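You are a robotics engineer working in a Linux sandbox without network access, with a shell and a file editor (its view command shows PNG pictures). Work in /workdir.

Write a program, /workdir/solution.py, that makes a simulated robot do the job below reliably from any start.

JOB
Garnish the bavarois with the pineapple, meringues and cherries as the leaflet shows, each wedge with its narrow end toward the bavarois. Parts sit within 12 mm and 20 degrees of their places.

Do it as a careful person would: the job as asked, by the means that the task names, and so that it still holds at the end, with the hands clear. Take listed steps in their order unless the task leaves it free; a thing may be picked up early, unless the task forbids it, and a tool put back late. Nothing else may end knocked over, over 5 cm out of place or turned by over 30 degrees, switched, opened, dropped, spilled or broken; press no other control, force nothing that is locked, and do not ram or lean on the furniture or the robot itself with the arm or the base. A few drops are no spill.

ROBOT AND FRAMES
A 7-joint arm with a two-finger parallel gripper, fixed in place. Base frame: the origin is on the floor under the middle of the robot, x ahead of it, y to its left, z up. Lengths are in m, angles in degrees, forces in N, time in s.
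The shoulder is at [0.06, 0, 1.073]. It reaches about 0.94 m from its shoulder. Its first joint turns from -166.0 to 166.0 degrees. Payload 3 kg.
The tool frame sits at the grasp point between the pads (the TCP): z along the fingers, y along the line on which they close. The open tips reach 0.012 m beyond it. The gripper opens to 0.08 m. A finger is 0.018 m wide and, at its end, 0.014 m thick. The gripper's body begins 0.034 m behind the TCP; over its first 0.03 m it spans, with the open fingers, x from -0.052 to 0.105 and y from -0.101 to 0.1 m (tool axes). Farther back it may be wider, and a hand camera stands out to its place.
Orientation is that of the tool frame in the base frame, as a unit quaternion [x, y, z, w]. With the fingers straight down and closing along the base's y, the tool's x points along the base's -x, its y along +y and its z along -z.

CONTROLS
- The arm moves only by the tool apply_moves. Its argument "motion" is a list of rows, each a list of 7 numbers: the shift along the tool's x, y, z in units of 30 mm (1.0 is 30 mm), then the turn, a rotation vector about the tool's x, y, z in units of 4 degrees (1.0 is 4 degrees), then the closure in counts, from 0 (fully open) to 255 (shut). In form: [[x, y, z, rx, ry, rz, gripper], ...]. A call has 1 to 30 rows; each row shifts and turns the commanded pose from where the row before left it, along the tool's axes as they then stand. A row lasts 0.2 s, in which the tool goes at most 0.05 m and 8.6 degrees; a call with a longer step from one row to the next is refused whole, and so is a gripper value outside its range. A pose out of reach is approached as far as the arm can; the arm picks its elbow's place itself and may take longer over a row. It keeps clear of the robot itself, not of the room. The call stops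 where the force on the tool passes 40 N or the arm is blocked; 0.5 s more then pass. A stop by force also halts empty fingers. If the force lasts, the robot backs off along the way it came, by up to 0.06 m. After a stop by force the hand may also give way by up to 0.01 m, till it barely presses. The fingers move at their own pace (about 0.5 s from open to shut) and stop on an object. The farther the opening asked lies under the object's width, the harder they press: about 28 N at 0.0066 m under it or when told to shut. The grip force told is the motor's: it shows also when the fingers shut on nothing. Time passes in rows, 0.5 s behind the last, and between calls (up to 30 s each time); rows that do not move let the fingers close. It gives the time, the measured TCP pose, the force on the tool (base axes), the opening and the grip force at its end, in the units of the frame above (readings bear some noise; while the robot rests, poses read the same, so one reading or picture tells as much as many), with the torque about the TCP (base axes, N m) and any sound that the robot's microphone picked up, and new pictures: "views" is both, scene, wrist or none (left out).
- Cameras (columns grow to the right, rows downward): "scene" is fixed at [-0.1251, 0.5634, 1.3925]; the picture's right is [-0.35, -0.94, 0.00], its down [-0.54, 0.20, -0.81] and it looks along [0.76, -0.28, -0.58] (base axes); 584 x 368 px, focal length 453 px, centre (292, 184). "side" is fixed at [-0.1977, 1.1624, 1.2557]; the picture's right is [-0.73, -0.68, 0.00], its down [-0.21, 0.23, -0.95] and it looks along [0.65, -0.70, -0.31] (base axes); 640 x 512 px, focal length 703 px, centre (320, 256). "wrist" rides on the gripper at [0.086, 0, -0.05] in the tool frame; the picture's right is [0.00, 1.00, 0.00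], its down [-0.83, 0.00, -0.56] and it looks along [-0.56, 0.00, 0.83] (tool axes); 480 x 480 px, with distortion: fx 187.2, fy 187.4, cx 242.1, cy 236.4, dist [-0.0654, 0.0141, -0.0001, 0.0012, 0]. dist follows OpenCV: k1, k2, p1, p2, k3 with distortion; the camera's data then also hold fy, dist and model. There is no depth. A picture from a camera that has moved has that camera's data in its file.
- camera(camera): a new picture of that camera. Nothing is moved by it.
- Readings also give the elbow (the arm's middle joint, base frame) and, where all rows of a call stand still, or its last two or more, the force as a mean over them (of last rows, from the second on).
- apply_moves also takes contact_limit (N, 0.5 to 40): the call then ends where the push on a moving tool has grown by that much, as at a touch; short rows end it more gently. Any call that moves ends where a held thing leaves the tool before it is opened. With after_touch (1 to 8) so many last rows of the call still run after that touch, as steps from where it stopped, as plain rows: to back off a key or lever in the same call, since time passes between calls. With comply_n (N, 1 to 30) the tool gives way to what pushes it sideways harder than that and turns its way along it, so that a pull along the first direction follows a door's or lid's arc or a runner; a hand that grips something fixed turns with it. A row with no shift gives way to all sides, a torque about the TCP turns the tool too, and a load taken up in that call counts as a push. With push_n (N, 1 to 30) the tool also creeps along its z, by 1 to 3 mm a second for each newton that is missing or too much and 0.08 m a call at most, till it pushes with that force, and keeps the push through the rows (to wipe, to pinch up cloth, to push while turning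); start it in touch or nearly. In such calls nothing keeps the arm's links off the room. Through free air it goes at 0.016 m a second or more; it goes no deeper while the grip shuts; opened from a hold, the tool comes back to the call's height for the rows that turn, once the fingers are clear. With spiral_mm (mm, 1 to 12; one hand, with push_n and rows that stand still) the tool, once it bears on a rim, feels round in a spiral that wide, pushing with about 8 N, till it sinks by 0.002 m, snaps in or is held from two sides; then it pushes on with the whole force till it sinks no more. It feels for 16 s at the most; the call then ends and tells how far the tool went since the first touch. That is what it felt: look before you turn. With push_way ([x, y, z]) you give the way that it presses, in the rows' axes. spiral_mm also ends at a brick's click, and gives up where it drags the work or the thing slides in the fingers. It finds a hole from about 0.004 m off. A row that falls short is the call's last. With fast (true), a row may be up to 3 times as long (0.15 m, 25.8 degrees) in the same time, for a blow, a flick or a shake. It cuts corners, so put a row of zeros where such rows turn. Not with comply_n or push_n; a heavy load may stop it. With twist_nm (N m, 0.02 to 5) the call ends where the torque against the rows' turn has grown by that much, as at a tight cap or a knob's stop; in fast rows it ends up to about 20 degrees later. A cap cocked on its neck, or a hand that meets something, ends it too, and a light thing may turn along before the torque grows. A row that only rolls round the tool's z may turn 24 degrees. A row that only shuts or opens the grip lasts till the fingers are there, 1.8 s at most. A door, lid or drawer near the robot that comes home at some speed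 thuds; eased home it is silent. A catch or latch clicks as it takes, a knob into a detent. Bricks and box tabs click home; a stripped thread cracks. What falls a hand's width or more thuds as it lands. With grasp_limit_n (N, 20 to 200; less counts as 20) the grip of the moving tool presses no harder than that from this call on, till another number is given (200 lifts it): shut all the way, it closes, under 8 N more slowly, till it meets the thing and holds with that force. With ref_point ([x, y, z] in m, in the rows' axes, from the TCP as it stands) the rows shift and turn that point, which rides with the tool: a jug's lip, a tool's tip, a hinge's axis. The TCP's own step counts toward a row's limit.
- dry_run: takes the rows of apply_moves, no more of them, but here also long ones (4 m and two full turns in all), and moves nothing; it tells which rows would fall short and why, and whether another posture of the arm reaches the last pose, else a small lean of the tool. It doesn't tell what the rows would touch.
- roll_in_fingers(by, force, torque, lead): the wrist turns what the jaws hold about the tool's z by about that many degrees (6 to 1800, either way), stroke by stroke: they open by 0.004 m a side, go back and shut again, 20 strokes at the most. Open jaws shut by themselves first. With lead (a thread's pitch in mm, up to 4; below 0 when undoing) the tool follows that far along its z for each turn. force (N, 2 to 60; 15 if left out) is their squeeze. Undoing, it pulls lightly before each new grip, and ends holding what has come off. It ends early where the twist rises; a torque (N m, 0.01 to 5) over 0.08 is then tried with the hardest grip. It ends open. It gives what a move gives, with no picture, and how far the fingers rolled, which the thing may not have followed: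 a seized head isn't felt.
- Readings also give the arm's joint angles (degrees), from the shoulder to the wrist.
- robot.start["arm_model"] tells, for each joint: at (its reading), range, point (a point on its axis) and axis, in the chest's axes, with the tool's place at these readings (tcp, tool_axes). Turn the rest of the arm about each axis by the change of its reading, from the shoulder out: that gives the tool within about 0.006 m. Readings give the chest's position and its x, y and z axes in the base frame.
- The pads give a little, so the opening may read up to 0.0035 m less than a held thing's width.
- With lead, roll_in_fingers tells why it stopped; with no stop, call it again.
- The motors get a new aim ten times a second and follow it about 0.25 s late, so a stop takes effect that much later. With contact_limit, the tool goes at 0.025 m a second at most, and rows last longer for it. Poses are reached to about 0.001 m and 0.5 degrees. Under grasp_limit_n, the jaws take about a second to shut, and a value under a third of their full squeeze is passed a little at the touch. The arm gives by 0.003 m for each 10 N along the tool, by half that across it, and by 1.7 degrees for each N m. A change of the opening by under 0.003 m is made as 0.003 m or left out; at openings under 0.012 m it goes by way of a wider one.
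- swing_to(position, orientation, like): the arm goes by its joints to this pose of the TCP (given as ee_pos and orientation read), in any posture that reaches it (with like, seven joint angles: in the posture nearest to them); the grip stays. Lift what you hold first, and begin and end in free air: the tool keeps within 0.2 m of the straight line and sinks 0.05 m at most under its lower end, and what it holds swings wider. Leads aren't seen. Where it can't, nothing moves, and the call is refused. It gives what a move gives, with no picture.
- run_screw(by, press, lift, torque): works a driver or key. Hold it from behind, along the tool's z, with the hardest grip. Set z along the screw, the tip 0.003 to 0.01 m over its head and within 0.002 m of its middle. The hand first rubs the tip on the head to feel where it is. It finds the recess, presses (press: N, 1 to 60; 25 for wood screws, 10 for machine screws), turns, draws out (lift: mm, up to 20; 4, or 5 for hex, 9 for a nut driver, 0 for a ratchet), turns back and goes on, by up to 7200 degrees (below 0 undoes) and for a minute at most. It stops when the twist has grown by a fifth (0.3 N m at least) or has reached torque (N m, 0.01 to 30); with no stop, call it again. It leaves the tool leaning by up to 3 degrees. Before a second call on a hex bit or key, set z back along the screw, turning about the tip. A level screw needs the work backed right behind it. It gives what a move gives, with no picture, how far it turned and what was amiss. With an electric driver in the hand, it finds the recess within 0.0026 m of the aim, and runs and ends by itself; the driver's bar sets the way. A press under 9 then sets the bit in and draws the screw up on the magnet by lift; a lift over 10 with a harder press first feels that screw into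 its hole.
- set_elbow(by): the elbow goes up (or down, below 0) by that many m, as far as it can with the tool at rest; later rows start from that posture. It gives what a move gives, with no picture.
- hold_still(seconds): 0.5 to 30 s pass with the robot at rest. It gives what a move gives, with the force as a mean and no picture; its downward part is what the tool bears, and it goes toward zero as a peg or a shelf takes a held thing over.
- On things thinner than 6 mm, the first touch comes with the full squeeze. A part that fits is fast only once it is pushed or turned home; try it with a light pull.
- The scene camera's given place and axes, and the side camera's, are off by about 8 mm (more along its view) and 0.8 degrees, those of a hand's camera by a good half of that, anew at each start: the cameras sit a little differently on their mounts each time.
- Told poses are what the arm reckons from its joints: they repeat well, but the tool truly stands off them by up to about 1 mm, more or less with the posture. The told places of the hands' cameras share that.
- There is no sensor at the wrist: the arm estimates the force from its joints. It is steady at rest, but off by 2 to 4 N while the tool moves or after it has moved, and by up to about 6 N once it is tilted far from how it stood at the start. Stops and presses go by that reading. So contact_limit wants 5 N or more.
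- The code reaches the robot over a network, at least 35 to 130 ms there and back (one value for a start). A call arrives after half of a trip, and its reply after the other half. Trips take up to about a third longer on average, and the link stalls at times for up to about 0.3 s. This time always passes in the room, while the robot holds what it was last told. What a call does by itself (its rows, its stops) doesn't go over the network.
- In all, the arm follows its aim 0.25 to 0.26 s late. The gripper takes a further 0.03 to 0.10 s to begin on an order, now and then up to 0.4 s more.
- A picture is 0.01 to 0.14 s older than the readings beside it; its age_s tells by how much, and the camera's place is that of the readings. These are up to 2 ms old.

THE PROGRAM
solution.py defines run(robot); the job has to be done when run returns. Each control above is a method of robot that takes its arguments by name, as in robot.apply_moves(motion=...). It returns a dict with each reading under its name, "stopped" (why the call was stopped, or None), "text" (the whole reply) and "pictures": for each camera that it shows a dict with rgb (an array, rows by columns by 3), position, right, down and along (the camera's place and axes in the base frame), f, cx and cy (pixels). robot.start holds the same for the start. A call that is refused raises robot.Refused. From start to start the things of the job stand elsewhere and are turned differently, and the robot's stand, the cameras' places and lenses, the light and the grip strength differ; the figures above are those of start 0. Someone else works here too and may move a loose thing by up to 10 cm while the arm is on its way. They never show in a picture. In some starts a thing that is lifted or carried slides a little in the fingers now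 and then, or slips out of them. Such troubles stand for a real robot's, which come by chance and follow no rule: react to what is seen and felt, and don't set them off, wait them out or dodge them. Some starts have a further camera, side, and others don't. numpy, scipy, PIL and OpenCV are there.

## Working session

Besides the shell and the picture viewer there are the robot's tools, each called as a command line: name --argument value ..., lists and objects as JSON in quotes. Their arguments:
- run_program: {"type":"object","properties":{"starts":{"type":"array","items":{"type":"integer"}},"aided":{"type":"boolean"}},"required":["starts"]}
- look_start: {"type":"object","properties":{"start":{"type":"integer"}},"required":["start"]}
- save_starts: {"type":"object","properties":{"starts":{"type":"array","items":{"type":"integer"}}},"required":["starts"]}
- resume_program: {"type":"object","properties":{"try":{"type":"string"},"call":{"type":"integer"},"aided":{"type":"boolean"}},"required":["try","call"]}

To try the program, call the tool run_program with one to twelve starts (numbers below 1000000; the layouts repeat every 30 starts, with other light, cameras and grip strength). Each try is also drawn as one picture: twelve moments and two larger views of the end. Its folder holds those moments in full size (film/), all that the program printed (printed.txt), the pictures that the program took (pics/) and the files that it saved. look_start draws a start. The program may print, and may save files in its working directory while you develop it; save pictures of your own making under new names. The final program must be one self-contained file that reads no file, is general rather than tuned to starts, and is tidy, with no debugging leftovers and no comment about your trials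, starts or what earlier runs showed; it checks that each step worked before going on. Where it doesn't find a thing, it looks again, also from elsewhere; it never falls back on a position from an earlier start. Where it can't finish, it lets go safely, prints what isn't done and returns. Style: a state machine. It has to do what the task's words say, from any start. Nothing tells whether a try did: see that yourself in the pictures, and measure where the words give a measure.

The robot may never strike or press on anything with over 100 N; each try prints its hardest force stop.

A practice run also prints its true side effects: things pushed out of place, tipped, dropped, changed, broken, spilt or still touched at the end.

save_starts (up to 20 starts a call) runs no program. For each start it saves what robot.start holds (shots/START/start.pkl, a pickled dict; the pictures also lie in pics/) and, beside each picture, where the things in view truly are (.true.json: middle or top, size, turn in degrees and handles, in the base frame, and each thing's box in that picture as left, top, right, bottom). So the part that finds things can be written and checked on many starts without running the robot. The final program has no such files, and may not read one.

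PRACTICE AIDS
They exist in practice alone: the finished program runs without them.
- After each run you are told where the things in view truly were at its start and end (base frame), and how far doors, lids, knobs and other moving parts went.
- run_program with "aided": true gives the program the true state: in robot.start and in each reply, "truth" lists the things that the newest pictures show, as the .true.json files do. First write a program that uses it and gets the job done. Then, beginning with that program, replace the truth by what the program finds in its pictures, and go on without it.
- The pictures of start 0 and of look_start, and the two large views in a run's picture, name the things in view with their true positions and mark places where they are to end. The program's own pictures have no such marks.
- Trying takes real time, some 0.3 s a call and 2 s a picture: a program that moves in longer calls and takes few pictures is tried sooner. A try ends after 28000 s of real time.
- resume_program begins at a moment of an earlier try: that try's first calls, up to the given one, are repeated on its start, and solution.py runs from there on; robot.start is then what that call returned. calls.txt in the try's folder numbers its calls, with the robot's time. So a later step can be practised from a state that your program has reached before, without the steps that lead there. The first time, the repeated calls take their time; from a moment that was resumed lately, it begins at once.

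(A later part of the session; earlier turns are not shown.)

```bash
cd /workdir; for d in $(ls -d runs/* | tail -4); do echo == $d; grep -E '^[a-zA-Z]|  !|moved|placed' $d/dev.txt | cut -c1-170 | awk '/placed/{printf "  %s\n",$0;next}{printf "%s",$0; if($0!~/cost/)printf "\n"}' | sed 's/  */ /g'; done
```

```text
== runs/008_start15
wedge [0.338 0.523 0.744] -> [0.693 0.251 0.748] cost 0.41 lean 20 h 16.4 turn -18 -66 t 28.8 placed err [-0.3 0.3] [0.748, 0.764] yaw -1.0 tilt 0
wedge [0.387 0.447 0.744] -> [0.555 0.389 0.748] cost 0.49 lean 20 h 16.4 turn -90 96 t 49.2 ! hover [-1.2 0.7 -0.6] 0.1 [38.3, 28.1, 12.4, 123.8, 26.8, 32.8, 63.2] [-0.7, -0.6, -0.5] None []
 placed err [ 3.3 -2.3] [0.748, 0.764] yaw 0.0 tilt 0
wedge [0.398 0.562 0.744] -> [0.555 0.251 0.748] cost 0.77 lean -20 h 19.4 turn 4 18 t 68.0 ! away [ 1.4 -0. 0.6] 0.2 [4.2, 26.6, 19.1, 137.0, -9.1, -0.4, -15.8] [-0.2, -1.5, 0.5] None []
 placed err [2.3 0.3] [0.748, 0.764] yaw 2.0 tilt 0
wedge [0.447 0.487 0.744] -> [0.693 0.389 0.748] cost 0.84 lean 12 h 18.6 turn 96 13 t 83.8 placed err [ 0.7 -1.3] [0.748, 0.764] yaw 1.0 tilt 0
meringue [0.873 0.119 0.744] -> [0.624 0.418 0.748] cost 0.49 lean 20 h 16.4 turn 172 52 t 104.1 placed err [ 0. -1.] [0.748, 0.775] yaw 139.0 tilt 0
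meringue [0.804 0.176 0.744] -> [0.526 0.32 0.748] cost 0.56 lean 20 h 16.4 turn 172 142 t 128.3meringue [0.804 0.175 0.744] -> [0.526 0.32 0.748] cost 0.56 lean 20 h 16.4 turn 172 142 t 146.4 ! down [-0.5 -1. 1. ] 0.3 [-4.7, 59.7, 20.6, 82.9, -44.8, 24.6, -144.1] [-0.1, -0.8, 0.6] None []
meringue [0.804 0.175 0.744] -> [0.526 0.32 0.748] cost 0.56 lean 20 h 16.4 turn 172 142 t 165.1meringue [0.804 0.175 0.744] -> [0.526 0.32 0.748] cost 0.56 lean 20 h 16.4 turn 172 142 t 183.8meringue [0.804 0.175 0.744] -> [0.526 0.32 0.748] cost 0.56 lean 20 h 16.4 turn 172 142 t 202.4meringue [0.804 0.175 0.744] -> [0.526 0.32 0.748] cost 0.56 lean 20 h 16.4 turn 172 142 t 221.4meringue [0.804 0.175 0.744] -> [0.526 0.32 0.748] cost 0.56 lean 20 h 16.4 turn 172 142 t 240.5meringue [0.804 0.175 0.744] -> [0.526 0.32 0.748] cost 0.56 lean 20 h 16.4 turn 172 142 t 259.4meringue [0.804 0.175 0.744] -> [0.526 0.32 0.748] cost 0.56 lean 20 h 16.4 turn 172 142 t 278.6 ! check [-0.4 1.2 0.8] 0.2 [84.7, 37.5, -62.7, 108.4, 39.4, 59.0, -24.8] [-0.6, -1.7, 0.3] None ['mean force: [-0.6, -1.32, 0.33]']
ring [0.488 0.567 0.744] -> [0.624 0.32 0.818] cost 0.17 lean 0 h 16.0 turn 0 22 t 302.9 ! hover [ 0.4 -1.2 -1.9] 0.3 [85.6, 58.9, -43.0, 83.8, 44.8, 55.6, -22.7] [-0.5, -1.1, -1.0] None []
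 placed err [ 0. -1.] [0.818, 0.833] yaw -57.0 tilt 0
cherry [0.733 0.092 0.744] -> [0.624 0.362 0.816] cost 0.26 lean 0 h 17.0 turn 30 60 t 321.4 placed err [0. 0.] [0.813, 0.83] yaw -75.0 tilt 0
cherry [0.802 0.034 0.744] -> [0.582 0.32 0.816] cost 0.29 lean 0 h 17.0 turn 30 -30 t 341.0 placed err [1. 0.] [0.813, 0.83] yaw 108.0 tilt 0
cherry [0.767 0.133 0.744] -> [0.666 0.32 0.816] cost 0.29 lean 0 h 17.0 turn 22 -30 t 359.2 placed err [ 1. -1.] [0.813, 0.831] yaw -75.0 tilt 0
cherry [0.836 0.075 0.744] -> [0.624 0.278 0.816] cost 0.42 lean 7 h 18.0 turn 142 59 t 375.6 placed err [ 0. -1.] [0.813, 0.831] yaw -13.0 tilt 0
== runs/008_start20
wedge [-0.021 0.523 0.744] -> [0.267 0.568 0.748] cost 0.40 lean 20 h 16.4 turn 0 109 t 30.1 placed err [-1. 0.] [0.748, 0.764] yaw 0.0 tilt 0
wedge [0.071 0.593 0.744] -> [0.463 0.568 0.748] cost 0.43 lean 20 h 16.4 turn 113 -54 t 50.4 placed err [ 2. -1.] [0.748, 0.764] yaw 0.0 tilt 0
wedge [0.068 0.521 0.744] -> [0.365 0.666 0.748] cost 0.66 lean 15 h 18.9 turn -71 24 t 70.5 placed err [0. 0.] [0.748, 0.764] yaw 0.0 tilt 0
wedge [-0.019 0.595 0.744] -> [0.365 0.47 0.748] cost 0.74 lean -20 h 19.4 turn 20 33 t 87.4 placed err [-1. -1.] [0.748, 0.764] yaw 3.0 tilt 0
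meringue [0.693 0.559 0.744] -> [0.296 0.637 0.748] cost 0.62 lean 25 h 16.7 turn 180 67 t 107.0 ! lift [-0.4 -1.4 0.5] 0.3 [17.5, 77.1, 42.4, 57.3, -60.6, 37.3, -155.4] [-0.9, -0.5, 0.9] None []
 ! put [-0.2 -0.5 1.6] 0.4 [51.5, 60.1, 32.6, 78.6, -54.1, 71.0, -35.0] [0.4, 0.2, 1.0] None []
 placed err [ 0.3 -1.3] [0.748, 0.775] yaw 139.0 tilt 0
meringue [0.603 0.563 0.744] -> [0.434 0.637 0.748] cost 0.85 lean 12 h 17.6 turn 172 -14 t 131.2 placed err [-0.3 0.7] [0.748, 0.775] yaw 140.0 tilt 0
meringue [0.606 0.625 0.744] -> [0.296 0.499 0.748] cost 0.86 lean -20 h 18.4 turn 15 -22 t 153.3meringue [0.606 0.626 0.744] -> [0.296 0.499 0.748] cost 0.87 lean -20 h 18.4 turn 15 -22 t 168.6meringue [0.606 0.626 0.744] -> [0.296 0.499 0.748] cost 0.87 lean -20 h 18.4 turn 15 -22 t 186.8 ! down [-0.5 0. 1.6] 0.3 [36.5, 72.2, 19.6, 57.6, -19.2, 33.7, -10.1] [1.0, -0.6, 1.6] None []
 ! carry [ 0.1 1.5 -0.4] 0.4 [74.4, 29.5, -14.2, 132.4, -44.6, 0.5, 65.5] [-0.4, -0.7, 1.6] None []
meringue [0.606 0.626 0.744] -> [0.296 0.499 0.748] cost 0.87 lean -20 h 18.4 turn 15 -22 t 204.8meringue [0.606 0.626 0.744] -> [0.296 0.499 0.748] cost 0.87 lean -20 h 18.4 turn 15 -22 t 223.6 ! carry [ 0.8 -1.2 0.5] 0.5 [83.6, 30.0, -18.2, 136.6, -8.4, -3.4, 35.2] [-0.3, 0.4, 2.5] None []
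meringue [0.606 0.626 0.744] -> [0.296 0.499 0.748] cost 0.87 lean -20 h 18.4 turn 15 -22 t 241.8 ! hover [ 0.8 -1.4 0.7] 0.2 [48.7, 63.4, -0.6, 63.0, 10.0, 34.5, -22.5] [0.5, 0.4, 1.6] None []
 ! up [-0.3 0.9 -1.4] 0.3 [110.3, 12.8, -43.8, 139.4, -0.9, 13.1, 27.5] [0.1, 0.0, 2.0] None []
meringue [0.606 0.626 0.744] -> [0.296 0.499 0.748] cost 0.87 lean -20 h 18.4 turn 15 -22 t 260.7meringue [0.606 0.626 0.744] -> [0.296 0.499 0.748] cost 0.87 lean -20 h 18.4 turn 15 -22 t 277.6ring [0.028 0.672 0.744] -> [0.365 0.568 0.818] cost 0.16 lean 0 h 16.0 turn 15 22 t 297.8 placed err [0. 1.] [0.818, 0.833] yaw -24.0 tilt 0
cherry [0.601 0.506 0.744] -> [0.395 0.538 0.816] cost 0.26 lean 0 h 17.0 turn 22 75 t 317.5 placed err [ 0.3 -0.3] [0.813, 0.831] yaw 109.0 tilt 0
cherry [0.598 0.453 0.744] -> [0.335 0.538 0.816] cost 0.27 lean 0 h 17.0 turn 30 -15 t 336.8 placed err [ 0.7 -0.3] [0.813, 0.83] yaw 110.0 tilt 0
cherry [0.688 0.449 0.744] -> [0.395 0.598 0.816] cost 0.33 lean 0 h 17.0 turn 37 -15 t 354.5 ! down [0.6 1.5 0.1] 0.5 [53.1, 72.5, -32.2, 55.7, 35.6, 60.4, -50.6] [0.4, 1.2, -0.2] None []
 placed err [-0.7 -0.7] [0.813, 0.83] yaw -75.0 tilt 0
cherry [0.69 0.502 0.744] -> [0.335 0.598 0.816] cost 0.44 lean -15 h 18.9 turn 15 67 t 372.2 placed err [ 0.7 -0.7] [0.813, 0.831] yaw -58.0 tilt 0
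 ! end [ 0.1 -1.2 -1.3] 0.4 [110.6, -16.6, -45.9, 130.0, -13.6, 62.2, 10.6] [0.2, 0.3, 0.4] None []
== runs/008_start22
wedge [-0.02 0.491 0.744] -> [0.413 0.568 0.748] cost 0.39 lean 20 h 16.4 turn 5 -58 t 30.1 placed err [-0. 0.] [0.748, 0.764] yaw 0.0 tilt 0
wedge [0.069 0.499 0.744] -> [0.217 0.568 0.748] cost 0.47 lean 20 h 16.4 turn -63 105 t 50.1 placed err [0. 0.] [0.748, 0.764] yaw 0.0 tilt 0
wedge [0.063 0.571 0.744] -> [0.315 0.666 0.748] cost 0.79 lean 12 h 18.6 turn 120 20 t 68.7 placed err [ 0. -1.] [0.748, 0.764] yaw -1.0 tilt 0
wedge [-0.027 0.563 0.744] -> [0.315 0.47 0.748] cost 0.80 lean -20 h 19.4 turn 26 28 t 84.2 placed err [0. 0.] [0.748, 0.764] yaw 0.0 tilt 0
meringue [0.608 0.578 0.744] -> [0.246 0.637 0.748] cost 0.67 lean 20 h 16.4 turn 172 59 t 102.8meringue [0.608 0.578 0.744] -> [0.246 0.637 0.748] cost 0.67 lean 20 h 16.4 turn 172 59 t 126.9meringue [0.608 0.578 0.744] -> [0.246 0.637 0.748] cost 0.67 lean 20 h 16.4 turn 172 59 t 148.1meringue [0.608 0.578 0.744] -> [0.246 0.637 0.748] cost 0.67 lean 20 h 16.4 turn 172 59 t 169.4 ! carry [-0.2 -1.8 0.1] 0.2 [48.9, 56.4, 38.0, 85.1, -52.2, 69.8, -28.6] [1.5, -1.2, -0.8] None []
meringue [0.608 0.578 0.744] -> [0.246 0.637 0.748] cost 0.67 lean 20 h 16.4 turn 172 59 t 189.9meringue [0.518 0.579 0.744] -> [0.246 0.637 0.748] cost 0.62 lean 20 h 16.4 turn 82 59 t 212.0 placed err [ 0.3 -0.3] [0.748, 0.775] yaw -136.0 tilt 0
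meringue [0.608 0.578 0.744] -> [0.384 0.637 0.748] cost 0.74 lean 15 h 17.9 turn 172 -14 t 232.3 ! hover [ 0.9 -0. -1.3] 0.3 [17.2, 70.0, 46.8, 68.4, -60.3, 49.1, -146.4] [-0.5, 1.5, 0.7] None []
 ! up [-0.6 1.4 1.2] 0.2 [41.9, 55.9, 35.7, 60.8, -23.9, 85.1, 25.1] [1.8, -0.7, 1.0] None []
meringue [0.608 0.578 0.744] -> [0.384 0.637 0.748] cost 0.74 lean 15 h 17.9 turn 172 -14 t 253.2meringue [0.608 0.578 0.744] -> [0.384 0.637 0.748] cost 0.74 lean 15 h 17.9 turn 172 -14 t 278.4meringue [0.608 0.578 0.744] -> [0.384 0.637 0.748] cost 0.74 lean 15 h 17.9 turn 172 -14 t 303.5ring [0.011 0.645 0.744] -> [0.315 0.568 0.818] cost 0.16 lean 0 h 16.0 turn 15 22 t 331.0 ! hover [-0.6 -0.2 1.6] 0.5 [53.1, 51.0, 46.3, 101.8, -47.9, 48.7, 12.9] [0.5, 0.2, 2.0] None []
 moved [-0.015, 0.624, 0.752]
ring [-0.029 0.613 0.744] -> [0.315 0.568 0.818] cost 0.28 lean 0 h 16.0 turn -60 22 t 335.6 placed err [ 0. -1.] [0.818, 0.833] yaw 54.0 tilt 0
cherry [0.607 0.469 0.744] -> [0.285 0.598 0.816] cost 0.27 lean 0 h 17.0 turn 37 67 t 356.0 ! hover [-0.1 -1.6 2.2] 0.5 [13.9, 56.0, 35.2, 82.0, -36.7, 53.5, -18.6] [-0.5, 0.0, 0.7] None []
 placed err [-0.3 -0.7] [0.813, 0.831] yaw -75.0 tilt 0
cherry [0.608 0.522 0.744] -> [0.345 0.598 0.816] cost 0.28 lean 0 h 17.0 turn 22 -15 t 375.6 placed err [-0.7 0.3] [0.813, 0.831] yaw -63.0 tilt 0
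cherry [0.518 0.522 0.744] -> [0.285 0.538 0.816] cost 0.28 lean 0 h 17.0 turn 22 -22 t 393.3 ! carry [-0.7 -0.8 0. ] 0.8 [27.3, 31.5, 40.6, 118.4, -30.8, 41.6, 42.5] [-0.1, 0.0, 0.6] None []
 placed err [0.7 0.7] [0.813, 0.831] yaw 108.0 tilt 0
cherry [0.517 0.469 0.744] -> [0.345 0.538 0.816] cost 0.29 lean 0 h 17.0 turn 30 75 t 409.1 placed err [ 0.3 -0.3] [0.813, 0.83] yaw 106.0 tilt 0
 ! end [-1.3 -1.9 -0.1] 0.6 [9.3, -26.0, 51.8, 133.6, 22.3, 64.4, -17.4] [1.0, 0.9, 0.5] None []
== runs/008_start4
wedge [-0.032 0.451 0.744] -> [0.217 0.518 0.748] cost 0.41 lean 20 h 16.4 turn -5 106 t 31.7 placed err [-1. -1.] [0.748, 0.764] yaw 1.0 tilt 0
wedge [0.058 0.444 0.744] -> [0.413 0.518 0.748] cost 0.47 lean 20 h 16.4 turn -74 -55 t 53.3 placed err [-1. 0.] [0.748, 0.764] yaw -1.0 tilt 0
wedge [0.063 0.515 0.744] -> [0.315 0.616 0.748] cost 0.60 lean 15 h 18.9 turn 111 22 t 72.5 placed err [-1. -2.] [0.748, 0.764] yaw 0.0 tilt 0
wedge [-0.027 0.522 0.744] -> [0.315 0.42 0.748] cost 0.94 lean -20 h 19.4 turn 16 31 t 94.1 placed err [0. 1.] [0.748, 0.764] yaw -3.0 tilt 0
meringue [0.569 0.546 0.744] -> [0.246 0.449 0.748] cost 0.61 lean 15 h 17.9 turn 89 157 t 113.3 ! hover [ 0.2 -0.2 -1.7] 0.4 [22.4, 66.3, 45.0, 68.7, -61.0, 69.4, -61.0] [0.7, 0.1, 0.5] None []
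 placed err [-0.7 -0.7] [0.748, 0.775] yaw -129.0 tilt 0
meringue [0.658 0.559 0.744] -> [0.384 0.587 0.748] cost 0.59 lean 20 h 16.4 turn 180 -14 t 136.3 moved [0.607, 0.589, 0.757]
meringue [0.607 0.589 0.744] -> [0.384 0.587 0.748] cost 0.49 lean 20 h 16.4 turn 142 -14 t 143.5 placed err [-2.3 -0.3] [0.748, 0.775] yaw 173.0 tilt 0
meringue [0.56 0.607 0.744] -> [0.246 0.587 0.748] cost 0.75 lean 20 h 16.4 turn -104 59 t 164.9 ! put [-0.3 -1.5 -0.3] 0.4 [35.1, 60.3, 50.3, 96.0, -65.3, 71.8, -19.7] [-0.8, 0.7, 0.4] None []
 placed err [-1.7 -1.3] [0.748, 0.775] yaw 61.0 tilt 0
meringue [0.649 0.62 0.744] -> [0.384 0.449 0.748] cost 0.99 lean 30 h 18.9 turn 187 -97 t 187.3meringue [0.648 0.621 0.744] -> [0.384 0.449 0.748] cost 1.04 lean 30 h 18.9 turn 187 -97 t 210.5 ! hover [-0.5 1.6 0.2] 0.3 [15.7, 84.9, 60.3, 56.2, -77.2, 40.0, -162.3] [1.0, -0.4, 0.1] None []
 ! carry [ 0.7 -0.3 -1.3] 0.1 [-4.8, 47.9, 49.8, 125.0, -11.7, 26.5, 89.7] [-0.5, 1.5, 0.4] None []
 ! up [-0.9 -1.1 -0.5] 0.0 [-19.4, 35.6, 68.0, 127.4, -4.4, 38.9, 91.3] [-0.7, -0.9, 0.4] None []
meringue [0.648 0.621 0.744] -> [0.384 0.449 0.748] cost 1.04 lean 30 h 18.9 turn 187 -97 t 241.2 ! hover [0.6 0.3 1.4] 0.2 [15.4, 84.7, 60.3, 56.5, -77.9, 39.8, -161.9] [-0.7, 1.4, -0.6] None []
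meringue [0.648 0.621 0.744] -> [0.384 0.449 0.748] cost 1.04 lean 30 h 18.9 turn 187 -97 t 272.0meringue [0.648 0.621 0.744] -> [0.384 0.449 0.748] cost 1.04 lean 30 h 18.9 turn 187 -97 t 303.5meringue [0.648 0.621 0.744] -> [0.384 0.449 0.748] cost 1.04 lean 30 h 18.9 turn 187 -97 t 334.3 ! down [-0.3 1.1 -1.1] 0.2 [19.0, 90.3, 58.2, 49.9, -76.9, 36.8, -164.2] [0.1, 0.4, -0.2] None []
ring [0.024 0.597 0.744] -> [0.315 0.518 0.818] cost 0.17 lean 0 h 16.0 turn 15 22 t 369.8 placed err [-1. -1.] [0.818, 0.833] yaw -25.0 tilt 0
cherry [0.584 0.437 0.744] -> [0.345 0.548 0.816] cost 0.26 lean 0 h 17.0 turn 45 -15 t 389.1 placed err [-0.7 1.3] [0.813, 0.831] yaw -73.0 tilt 0
cherry [0.673 0.45 0.744] -> [0.345 0.488 0.816] cost 0.30 lean 0 h 17.0 turn 45 75 t 409.6 placed err [-0.7 -0.3] [0.813, 0.831] yaw 106.0 tilt 0
cherry [0.577 0.49 0.744] -> [0.285 0.548 0.816] cost 0.28 lean 0 h 17.0 turn 22 67 t 428.5 placed err [-1.3 -0.7] [0.813, 0.831] yaw -57.0 tilt 0
cherry [0.666 0.502 0.744] -> [0.285 0.488 0.816] cost 0.43 lean 7 h 18.0 turn 149 -22 t 446.0 placed err [-0.3 -0.3] [0.812, 0.833] yaw -4.0 tilt 9
 ! end [-0.2 -1.4 -1.4] 0.3 [-44.2, 40.6, 120.0, 134.9, -36.5, 72.1, 29.3] [-1.0, 0.8, 0.2] None []
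```

```bash
cd /workdir; ls; ls runs; cat src/a_head.py; cat src/b_plan.py
```

```text
pics
runs
shots
solution.py
src
start0
w
003_start25
004_start25
005_start25
006_start25
007_start25
008_start15
008_start20
008_start22
008_start4
"""Garnish the pineapple bavarois as its leaflet shows.

The leaflet's steps: four wedges on the plate between the hollows, narrow end
inward; four meringues on the plate in line with the hollows; the ring on the
middle of the top; a cherry in each hollow.

Lengths are in m and angles in degrees, in the base frame unless noted.
"""

from dataclasses import dataclass, field, replace
from itertools import product

import cv2
import numpy as np
from scipy.optimize import least_squares, linear_sum_assignment
from scipy.spatial.transform import Rotation

# --------------------------------------------------------------------------
# The things of the job
# --------------------------------------------------------------------------

TABLE_Z = 0.740
TRAY_Z, TRAY_RIM_Z = 0.744, 0.752
TRAY_HALF = np.array([0.100, 0.125])
PLATE_Z, PLATE_RIM_Z = 0.748, 0.755
PLATE_WELL_RADIUS, PLATE_RADIUS = 0.114, 0.132
TOP_Z, TOP_RADIUS, FOOT_RADIUS = 0.818, 0.061, 0.081
GARNISH_RADIUS = 0.098          # wedges and meringues, from the plate's middle
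HOLLOW_RADIUS = 0.042           # hollows, from the plate's middle
HOLLOW_DEPTH = 0.002
LEAFLET_WIDTH, LEAFLET_LENGTH, LEAFLET_LEAN = 0.420, 0.297, 28.0

UP = np.array([0.0, 0.0, 1.0])


def unit(angle):
    """The level unit vector(s) that point toward the given angle(s)."""
    a = np.radians(angle)
    return np.stack([np.cos(a), np.sin(a), np.zeros_like(a)], axis=-1)


def bearing(vector):
    return np.degrees(np.arctan2(vector[..., 1], vector[..., 0]))


def wrap(angle, low=-180.0):
    return (angle - low) % 360.0 + low


def level_distance(a, b):
    return np.hypot(a[..., 0] - b[..., 0], a[..., 1] - b[..., 1])


def at_height(point, z):
    return np.array([point[0], point[1], z])


def revolved(profile):
    """Points on a body of revolution, from (radius, height) pairs."""
    circle = unit(np.arange(0.0, 360.0, 10.0))
    return np.vstack([r * circle + z * UP for r, z in profile])


@dataclass(frozen=True, eq=False)
class Kind:
    """A kind of garnish. Its frame has the origin in the middle of its foot."""
    name: str
    count: int
    height: float
    radius: float       # of an upright cylinder that holds it
    width: float        # between the pads
    squeeze_to: float   # the opening to ask for; a brittle part gets a light pinch
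    tip_gaps: tuple     # heights of the fingertips over its foot at which it holds well
    hull: np.ndarray    # points whose convex hull is its shape


WEDGE = Kind("wedge", 4, 0.016, 0.018, 0.025, 0.0, (0.002, 0.005), np.array(   # x: toward the wide end
    [(x, side * y, z) for x, y in ((-0.013, 0.008), (0.013, 0.0135))
     for side in (-1, 1) for z in (0.0, 0.016)]))
MERINGUE = Kind("meringue", 4, 0.027, 0.014, 0.028, 0.0257, (0.002, 0.004), revolved(
    [(0.012, 0.0), (0.014, 0.005), (0.0125, 0.011), (0.007, 0.02), (0.001, 0.027)]))
RING = Kind("ring", 1, 0.015, 0.027, 0.054, 0.0, (0.004,), revolved(
    [(0.024, 0.0), (0.0265, 0.003), (0.0265, 0.012), (0.024, 0.015)]))
CHERRY = Kind("cherry", 4, 0.018, 0.010, 0.020, 0.0, (0.005,), revolved(
    [(0.010 * np.cos(a), 0.009 + 0.0095 * np.sin(a)) for a in np.radians(np.arange(-70, 71, 20))]))
STEPS = (WEDGE, MERINGUE, RING, CHERRY)


@dataclass(eq=False)
class Part:
    """A garnish, or a place for one."""
    kind: Kind
    pos: np.ndarray
    yaw: float = 0.0


@dataclass(eq=False)
class Site:
    """Where a larger thing stands, and how it is turned."""
    pos: np.ndarray
    yaw: float = 0.0

    def local(self, points):
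        offset = points - self.pos
        return offset @ unit(self.yaw), offset @ unit(self.yaw + 90.0)


@dataclass
class World:
    plate: Site = None      # yaw: toward one of the hollows
    leaflet: Site = None    # the middle of its lower edge; yaw: along that edge, to the right
    trays: list = field(default_factory=list)
    parts: list = field(default_factory=list)

    def places(self, kind):
        """Where the leaflet shows the parts of this kind."""
        middle = at_height(self.plate.pos, 0.0)
        if kind is RING:
            return [Part(kind, middle + TOP_Z * UP)]
        radius, z, turn = {WEDGE: (GARNISH_RADIUS, PLATE_Z, 45.0),
                           MERINGUE: (GARNISH_RADIUS, PLATE_Z, 0.0),
                           CHERRY: (HOLLOW_RADIUS, TOP_Z - HOLLOW_DEPTH, 0.0)}[kind]
        angles = self.plate.yaw + turn + 90.0 * np.arange(4)
        return [Part(kind, middle + radius * unit(a) + z * UP, a) for a in angles]


# --------------------------------------------------------------------------
# The arm and the hand: reach and clearance
# --------------------------------------------------------------------------

SHOULDER = np.array([0.06, 0.0, 1.073])
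UPPER_ARM, FOREARM, FOREARM_SKEW = 0.3266, 0.3928, 12.1
WRIST_OFFSET, HAND_LENGTH = 0.088, 0.207
MAX_OPENING = 0.08
TIP_LENGTH, TIP_HALF_WIDTH = 0.012, 0.009
JAW_PLAY = 0.007        # between each open pad and the part
HOVER = 0.05            # height of the last look over a grasp


@dataclass(frozen=True, eq=False)
class Pose:
    """A tool pose whose fingers close along a level line.

    heading: where the camera's side of the hand faces.
    lean: how far the fingers point toward that side, which lifts the camera.
    """
    pos: np.ndarray
    heading: float
    lean: float = 0.0

    @property
    def axes(self):
        ahead, lean = unit(self.heading), np.radians(self.lean)
        x = np.cos(lean) * ahead + np.sin(lean) * UP
        z = np.sin(lean) * ahead - np.cos(lean) * UP
        return np.column_stack([x, unit(self.heading - 90.0), z])

    @property
    def turn(self):
        """The heading counted from the way back to the shoulder, as the last joint winds."""
        return wrap(self.heading - bearing(SHOULDER - self.pos), -135.0)

    def raised(self, by):
        return replace(self, pos=self.pos + by * UP)

    def at(self, z):
        return replace(self, pos=at_height(self.pos, z))


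def facing_back(pos, turn=0.0, lean=0.0):
    return Pose(pos, bearing(SHOULDER - pos) + turn, lean)


def interpolate(a, b, step, turn_step):
    """Poses from a (left out) to b, on an arc round the shoulder."""
    def polar(pose):
        offset = pose.pos - SHOULDER
        return np.array([np.hypot(*offset[:2]), bearing(offset), pose.pos[2], pose.turn, pose.lean])

    start, change = polar(a), polar(b) - polar(a)
    arc = np.radians(change[1]) * max(start[0], start[0] + change[0])
    length = np.linalg.norm([change[0], arc, change[2]])
    angle = np.hypot(change[1] + change[3], change[4])
    count = int(np.ceil(max(length / step, angle / turn_step, 1.0)))
    poses = []
    for share in np.arange(1, count + 1) / count:
        radius, azimuth, z, turn, lean = start + share * change
        poses.append(Pose(at_height(SHOULDER + radius * unit(azimuth), z), azimuth + 180.0 + turn, lean))
    return poses


def penalty(margin, scale):
    """A cost that fades as the margin grows and is infinite where there is none."""
    return np.exp(-margin / scale) if margin >= 0 else np.inf


def posture_cost(pose):
    """How near the pose comes to the arm's limits, with the elbow up."""
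    x, y, z = pose.axes.T
    flange = pose.pos - HAND_LENGTH * z - SHOULDER
    back = (flange @ z) * z - flange
    back /= np.linalg.norm(back)
    wrist = flange + WRIST_OFFSET * back
    span = np.linalg.norm(wrist)
    stretch = UPPER_ARM + FOREARM - 0.002 - span
    if stretch < 0 or span < 0.21:
        return np.inf
    at_wrist = np.arccos((FOREARM ** 2 + span ** 2 - UPPER_ARM ** 2) / (2 * FOREARM * span))
    bend = np.degrees(np.arctan2(-wrist @ back, wrist @ z) - at_wrist) - FOREARM_SKEW
    roll = wrap(np.degrees(np.arctan2(y @ back, x @ back)), -135.0)
    return (penalty(stretch, 0.008) + penalty(bend + 25.0, 8.0)
            + penalty(min(roll + 112.0, 204.0 - roll), 8.0))


def box_points(xs, ys, zs):
    return np.stack(np.meshgrid(xs, ys, zs), axis=-1).reshape(-1, 3)


def finger_points(opening):
    """Points on both fingers, in tool axes."""
    finger = np.vstack([
        box_points([-TIP_HALF_WIDTH, 0.0, TIP_HALF_WIDTH], opening / 2 + np.linspace(0, thick, 3), [z])
        for z, thick in ((TIP_LENGTH, 0.014), (0.003, 0.015), (-0.008, 0.019), (-0.02, 0.024), (-0.032, 0.027))])
    return np.vstack([finger, finger * [1, -1, 1]])


BODY_POINTS = np.vstack(       # the gripper's body, the block on its back, the camera and the wrist
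    [box_points([-half, 0.0, half], np.linspace(-0.102, 0.102, 15), [z])
     for half, z in ((0.021, -0.034), (0.025, -0.05), (0.028, -0.07), (0.032, -0.1))]
    + [box_points([-0.053, -0.038], np.linspace(-0.03, 0.03, 5), [-0.045, -0.065, -0.09])]
    + [box_points([x], [-0.015, 0.0, 0.015], [z])
       for x, z in ((0.075, -0.056), (0.096, -0.042), (0.111, -0.064), (0.05, -0.085))]
    + [revolved([(0.05, -0.11), (0.085, -0.14), (0.06, -0.2), (0.06, -0.27)])[::3]])


def cylinder_distance(points, middle, radius, top):
    out, above = level_distance(points, middle) - radius, points[:, 2] - top
    return np.hypot(np.maximum(out, 0), np.maximum(above, 0)) + np.minimum(np.maximum(out, above), 0)


def bavarois_distance(points, plate):
    share = np.clip((points[:, 2] - PLATE_Z) / (TOP_Z - PLATE_Z), 0.0, 1.0)
    return cylinder_distance(points, plate.pos, FOOT_RADIUS + share * (TOP_RADIUS - FOOT_RADIUS), TOP_Z)


def leaflet_distance(points, leaflet):
    along, behind = leaflet.local(points)
    height, lean = points[:, 2] - TABLE_Z, np.radians(LEAFLET_LEAN)
    gaps = np.stack([height * np.sin(lean) - behind * np.cos(lean),
                     np.abs(along) - LEAFLET_WIDTH / 2,
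                     height - LEAFLET_LENGTH * np.cos(lean)])
    return np.linalg.norm(np.maximum(gaps, 0), axis=0) + np.minimum(gaps.max(axis=0), 0)


def rim_distance(points, tray):
    x, y = tray.local(points)
    edge = np.maximum(np.abs(x) - TRAY_HALF[0], np.abs(y) - TRAY_HALF[1])
    return np.maximum(np.abs(edge + 0.003) - 0.004, points[:, 2] - TRAY_RIM_Z)


def plate_rim_distance(points, plate):
    radius = level_distance(points, plate.pos)
    surface = np.interp(radius, [PLATE_WELL_RADIUS - 0.01, PLATE_WELL_RADIUS, PLATE_RADIUS - 0.004],
                        [PLATE_Z - 0.005, PLATE_Z, PLATE_RIM_Z])
    return np.maximum(points[:, 2] - surface, radius - PLATE_RADIUS)


def clearance_cost(world, pose, opening, handled=None):
    """How near the hand comes to anything but the part that it handles."""
    fingers = pose.pos + finger_points(opening) @ pose.axes.T
    body = pose.pos + BODY_POINTS @ pose.axes.T
    hand = np.vstack([fingers, body])
    cost = penalty(bavarois_distance(body, world.plate).min() - 0.004, 0.004)
    cost += penalty(body[:, 2].min() - TRAY_Z - 0.006, 0.005)
    cost += penalty(plate_rim_distance(body, world.plate).min() - 0.004, 0.004)
    cost += 0.3 * penalty(plate_rim_distance(fingers, world.plate).min(), 0.002)
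    if fingers[:, 2].min() < TOP_Z:
        cost += penalty(bavarois_distance(fingers, world.plate).min() - 0.002, 0.003)
    if world.leaflet:
        cost += penalty(leaflet_distance(hand, world.leaflet).min() - 0.004, 0.01)
    for tray in world.trays:
        cost += penalty(rim_distance(hand, tray).min() - 0.001, 0.002)
    for part in world.parts:
        if part is not handled and level_distance(part.pos, pose.pos) < 0.16:
            top = part.pos[2] + part.kind.height
            cost += penalty(cylinder_distance(hand, part.pos, part.kind.radius, top).min() - 0.001, 0.003)
    return cost


# --------------------------------------------------------------------------
# Choosing grasps and routes
# --------------------------------------------------------------------------

LEANS = (-25.0, -20.0, -15.0, 0.0, 7.0, 12.0, 15.0, 20.0, 25.0, 30.0, 35.0, 40.0, 45.0, 50.0)


def open_width(kind):
    return min(kind.width + 2 * JAW_PLAY, MAX_OPENING)


def grasp_pose(part, heading, lean, tip_gap):
    """The pose with the pads on the part's middle and the tips just off its support."""
    a = np.radians(lean)
    height = TIP_LENGTH * np.cos(a) + TIP_HALF_WIDTH * abs(np.sin(a)) + tip_gap
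    return Pose(part.pos + height * UP - 0.004 * np.sin(a) * unit(heading), heading, lean)


def grasp_cost(world, pose, kind, handled):
    cost = posture_cost(pose)
    if np.isfinite(cost):
        cost += clearance_cost(world, pose, open_width(kind), handled)
        cost += 0.004 * abs(pose.lean) + 0.0003 * abs(pose.turn - 20.0)
    return cost


def grasp_options(world, site, handled):
    """The best pose at a part or a place, as (cost, pose), for each way to hold the part.

    A way to hold is the lean, the height of the tips and, for a wedge, the end that the camera faces.
    """
    options = {}
    if site.kind is WEDGE:
        headings = {end: [site.yaw + end] for end in (0.0, 180.0)}
    else:
        headings = {0.0: bearing(site.pos - SHOULDER) + np.arange(0.0, 360.0, 7.5)}
    for lean, tip_gap, end in product(LEANS, site.kind.tip_gaps, headings):
        poses = [grasp_pose(site, heading, lean, tip_gap) for heading in headings[end]]
        cost, pose = min(((grasp_cost(world, p, site.kind, handled), p) for p in poses), key=lambda o: o[0])
        if np.isfinite(cost):
            options[lean, tip_gap, end] = cost + 20.0 * tip_gap, pose
    return options


@dataclass(eq=False)
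class Transfer:
    part: Part
    place: Part
    pick: Pose
    put: Pose
    cost: float


def best_transfer(part, place, picks, puts):
    transfers = [Transfer(part, place, picks[way][1], puts[way][1], picks[way][0] + puts[way][0])
                 for way in picks if way in puts]
    return min(transfers, key=lambda t: t.cost, default=None)


def route(world, start, goal, opening, handled=None):
    """Up, across and down: the lowest such way from start to goal that keeps clear."""
    lowest = max(start.pos[2], goal.pos[2])
    best, best_cost = None, np.inf
    for z in lowest + np.arange(0.0, 0.25, 0.02):
        ends = start.at(z), goal.at(z)
        costs = [clearance_cost(world, pose.raised(-0.008), opening, handled) + 0.1 * posture_cost(pose)
                 for pose in interpolate(*ends, 0.015, 6.0)]
        cost = max(costs) + 2.0 * (z - lowest)
        if cost < best_cost:
            best, best_cost = [*ends, goal], cost
        if best_cost < 2.0 * (z - lowest):
            break
    return best
```

```bash
cd /workdir; cat src/dev_aided.py; grep -n -i "meringue" runs/008_start22/dev.txt | head -60
```

```text
import pickle,builtins
def print(*a):
    with open('dev.txt','a') as f: builtins.print(*a,file=f)
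NAMES={'pineapple wedge':WEDGE,'meringue':MERINGUE,'pineapple ring':RING,'cocktail cherry':CHERRY}
LEAF=LEAFDATA
class Arm:
    def __init__(s,robot):
        s.robot=robot; s.reading=robot.start; s.closure=0; s.log=[('start',robot.start)]; s.cp,s.ca=s.pos,s.axes
    @property
    def pos(s): return np.array(s.reading['ee_pos'])
    @property
    def axes(s): return Rotation.from_quat(s.reading['orientation']).as_matrix()
    @property
    def pose(s):
        x,y,z=s.ca.T; h=bearing(y)+90
        return Pose(s.cp,h,np.degrees(np.arctan2(z@unit(h),-z[2])))
    def rows(s,way,step):
        rows=[];pos,axes,pose=s.cp,s.ca,s.pose
        for goal in way:
            for p in interpolate(pose,goal,step,7.0):
                rows.append([*map(float,axes.T@(p.pos-pos)/0.03),*map(float,Rotation.from_matrix(axes.T@p.axes).as_rotvec(degrees=True)/4),s.closure])
                pos,axes=p.pos,p.axes
            pose=goal
        return rows
    def move(s,way,tag,step=0.035,look=False,**kw):
        rows=s.rows(way,step)+[[0,0,0,0,0,0,s.closure]]
        s.send(rows,tag,look,**kw)
        e=(s.pos-way[-1].pos)*1000; ea=np.degrees(Rotation.from_matrix(s.axes.T@way[-1].axes).magnitude())
        s.cp,s.ca=way[-1].pos,way[-1].axes
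        if np.linalg.norm(e)>1.5 or ea>.8 or s.reading['stopped']:
            print('  !',tag,e.round(1),round(ea,1),s.reading['joint angles'],s.reading['ft_force'],s.reading['stopped'],[l for l in s.reading['text'].split('\n') if l.split(':')[0] not in s.robot.start and 'joints allow' not in l])
            if s.reading['stopped'] or np.linalg.norm(s.reading['ft_force'])<5: s.cp,s.ca=s.pos,s.axes
    def send(s,rows,tag,look=False,**kw):
        while rows:
            part,rows=rows[:30],rows[30:]
            if look and not rows: kw['views']='wrist'
            s.reading=s.robot.apply_moves(motion=part,grasp_limit_n=20,**kw)
            s.log.append((tag,s.reading))
            if s.reading['stopped']: break
    def grip(s,opening,tag,look=False):
        s.closure=int(round(255*(1-opening/0.08))); s.send([[0,0,0,0,0,0,s.closure]]*2,tag,look)
def run(robot):
    arm=Arm(robot); w=World()
    key=min(LEAF,key=lambda k:np.linalg.norm(np.array(k)-robot.start['ee_pos'])); L=LEAF[key]
    w.plate=Site(np.array([*L[0],0.]),L[1]+45); w.leaflet=Site(np.array([L[2],L[3],0.]),L[4])
    known={}
    def update():
        for t in arm.reading.get('truth',[]):
            if t['name']=='bavarois': w.plate=Site(np.array(t['centre']),t['yaw']+45)
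    def truth_parts():
        r=robot.camera(camera='scene'); r2=robot.camera(camera='side')
        T={tuple(t['centre']):t for t in r['truth']+r2['truth']+arm.reading['truth']}
        return [Part(NAMES[t['name']],at_height(t['centre'],t['foot_top_z'][0]),t['yaw']) for t in T.values() if t['name'] in NAMES]
    def nearest(kind,pos):
        c=[t for t in arm.reading['truth'] if NAMES.get(t['name']) is kind]
        return min(c,key=lambda t:np.linalg.norm(np.array(t['centre'])-pos),default=None)
    def inhand(kind,tag):
        t=nearest(kind,arm.pos)
        if t is None: print('   ',tag,'not seen'); return
        print('   ',tag,'rel',(arm.axes.T@(t['centre']-arm.pos)*1000).round(1),'yaw',round(wrap(t['yaw']-arm.pose.heading),1),'tilt',t['tilt'],'open',arm.reading['opening'],arm.reading['grasp_force'],'F',arm.reading['ft_force'],arm.reading['stopped'] or '',[l for l in arm.reading['text'].split('\n') if 'sound' in l or 'hear' in l])
    out=unit(bearing(w.plate.pos-SHOULDER)); C=at_height(w.plate.pos,0)
    over=facing_back(C-0.16*out+1.08*UP)
    arm.move([arm.pose.at(max(1.08,arm.pos[2])),over],'overview',look=True); update(); C=at_height(w.plate.pos,0)
    for turn,z in ((-80,0.90),(0,0.93),(90,0.88),(180,0.91)):
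        p=facing_back(C+z*UP,turn)
        arm.move(route(w,arm.pose,p,0.08),'calib',look=True); update()
    w.parts=truth_parts()
    rg=[p for p in w.parts if p.kind is RING][0]; sw=[p for p in w.parts if p.kind in (MERINGUE,CHERRY)]
    w.trays=[Site(rg.pos-0.075*unit(rg.yaw+90),rg.yaw),Site(np.mean([p.pos for p in sw],0)+0.003*unit(sw[0].yaw+90),sw[0].yaw)]
    for ks in ((WEDGE,RING),(MERINGUE,CHERRY)):
        m=np.mean([p.pos for p in w.parts if p.kind in ks],0)
        p=facing_back(at_height(m-0.04*unit(bearing(m-SHOULDER)),0.92))
        while not np.isfinite(posture_cost(p)): p=replace(p,pos=p.pos-0.01*unit(bearing(m-SHOULDER)))
        arm.move(route(w,arm.pose,p,0.08),'tray',look=True)
    spots=[(a.pos+b.pos)/2 for a in w.parts for b in w.parts if level_distance(a.pos,b.pos)<0.125]
    for kind in STEPS:
        done=[]
        for attempt in range(10):
            places=[p for i,p in enumerate(w.places(kind)) if not any(q.kind is kind and level_distance(q.pos,p.pos)<0.012 for q in w.parts)]
            parts=[q for q in w.parts if q.kind is kind and not any(level_distance(q.pos,p.pos)<0.012 for p in w.places(kind))]
            if not places or not parts: break
            picks=[grasp_options(w,p,p) for p in parts]; puts=[grasp_options(w,p,None) for p in places]
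            T=[[best_transfer(a,b,pa,pb) for b,pb in zip(places,puts)] for a,pa in zip(parts,picks)]
            M=np.array([[t.cost if t else 50 for t in row] for row in T]); ri,ci=linear_sum_assignment(M)
            i,j=min(zip(ri,ci),key=lambda k:M[k]); t=T[i][j]
            if t is None or t.cost>2.0:
                opts=[]
                for sp in spots:
                    if level_distance(sp,parts[i].pos)>0.15 or any(q is not parts[i] and level_distance(q.pos,sp)<0.04 for q in w.parts): continue
                    for yaw in ([0,90,180,270] if kind is WEDGE else [0]):
                        place=Part(kind,sp,parts[i].yaw+yaw); o=grasp_options(w,place,parts[i])
                        a=best_transfer(parts[i],place,picks[i],o); b=best_transfer(place,places[j],o,puts[j])
                        if a and b: opts.append((a.cost+b.cost,a))
                if not opts and t is None: print('NO PLAN',kind.name,[len(p) for p in picks]); break
                if opts and (t is None or min(o[0] for o in opts)+0.3<t.cost): t=min(opts,key=lambda o:o[0])[1]; print('relay')
            print(kind.name,t.part.pos.round(3),'->',t.place.pos.round(3),'cost %.2f lean %d h %.1f turn %d %d'%(t.cost,t.pick.lean,1000*(t.pick.pos[2]-t.part.pos[2]),t.pick.turn,t.put.turn),'t',arm.reading['clock'])
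            arm.closure=int(round(255*(1-open_width(kind)/0.08)))
            arm.move(route(w,arm.pose,t.pick.raised(HOVER),open_width(kind)),'hover',look=True)
            tr=nearest(kind,t.part.pos)
            if tr is None or level_distance(np.array(tr['centre']),t.part.pos)>0.003:
                print('  moved',tr and tr['centre']); robot.hold_still(seconds=1); w.parts=truth_parts(); continue
            arm.move([t.pick],'down',step=0.015,look=True)
            arm.grip(kind.squeeze_to,'close',look=True); inhand(kind,'close')
            hover=t.put.raised(0.025)
            arm.move([t.pick.raised(0.03)],'lift',step=0.015); inhand(kind,'lift')
            arm.move(route(w,arm.pose,hover,kind.width,t.part),'carry',look=True); inhand(kind,'carry')
            if arm.reading['opening']<0.008 or arm.reading['grasp_force']<1:
                arm.grip(0.08,'lost'); arm.move([arm.pose.at(0.92)],'up',look=True); w.parts=truth_parts(); continue
            arm.move([t.put.raised(0.001)],'put',step=0.01); inhand(kind,'put')
            arm.grip(open_width(kind),'release')
            arm.move([t.put.raised(HOVER)],'away',step=0.02,look=True)
            tr=nearest(kind,t.place.pos); e=np.array(tr['centre'])-t.place.pos
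            print('    placed err',(e[:2]*1000).round(1),tr['foot_top_z'],'yaw',round(wrap(tr['yaw']-t.place.yaw),1),'tilt',tr['tilt'])
            t.part.pos=at_height(tr['centre'],tr['foot_top_z'][0]); t.part.yaw=tr['yaw']
        arm.closure=0
        arm.move(route(w,arm.pose,facing_back(C+0.95*UP-0.03*out),0.08),'check',look=True)
    arm.move([over],'end',look=True)
    pickle.dump(arm.log,open('log.pkl','wb'))
    pickle.dump(arm.log,open('log.pkl','wb'))
25:meringue [0.608 0.578 0.744] -> [0.246 0.637 0.748] cost 0.67 lean 20 h 16.4 turn 172 59 t 102.8
29:meringue [0.608 0.578 0.744] -> [0.246 0.637 0.748] cost 0.67 lean 20 h 16.4 turn 172 59 t 126.9
33:meringue [0.608 0.578 0.744] -> [0.246 0.637 0.748] cost 0.67 lean 20 h 16.4 turn 172 59 t 148.1
37:meringue [0.608 0.578 0.744] -> [0.246 0.637 0.748] cost 0.67 lean 20 h 16.4 turn 172 59 t 169.4
42:meringue [0.608 0.578 0.744] -> [0.246 0.637 0.748] cost 0.67 lean 20 h 16.4 turn 172 59 t 189.9
46:meringue [0.518 0.579 0.744] -> [0.246 0.637 0.748] cost 0.62 lean 20 h 16.4 turn 82 59 t 212.0
52:meringue [0.608 0.578 0.744] -> [0.384 0.637 0.748] cost 0.74 lean 15 h 17.9 turn 172 -14 t 232.3
58:meringue [0.608 0.578 0.744] -> [0.384 0.637 0.748] cost 0.74 lean 15 h 17.9 turn 172 -14 t 253.2
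62:meringue [0.608 0.578 0.744] -> [0.384 0.637 0.748] cost 0.74 lean 15 h 17.9 turn 172 -14 t 278.4
66:meringue [0.608 0.578 0.744] -> [0.384 0.637 0.748] cost 0.74 lean 15 h 17.9 turn 172 -14 t 303.5
```

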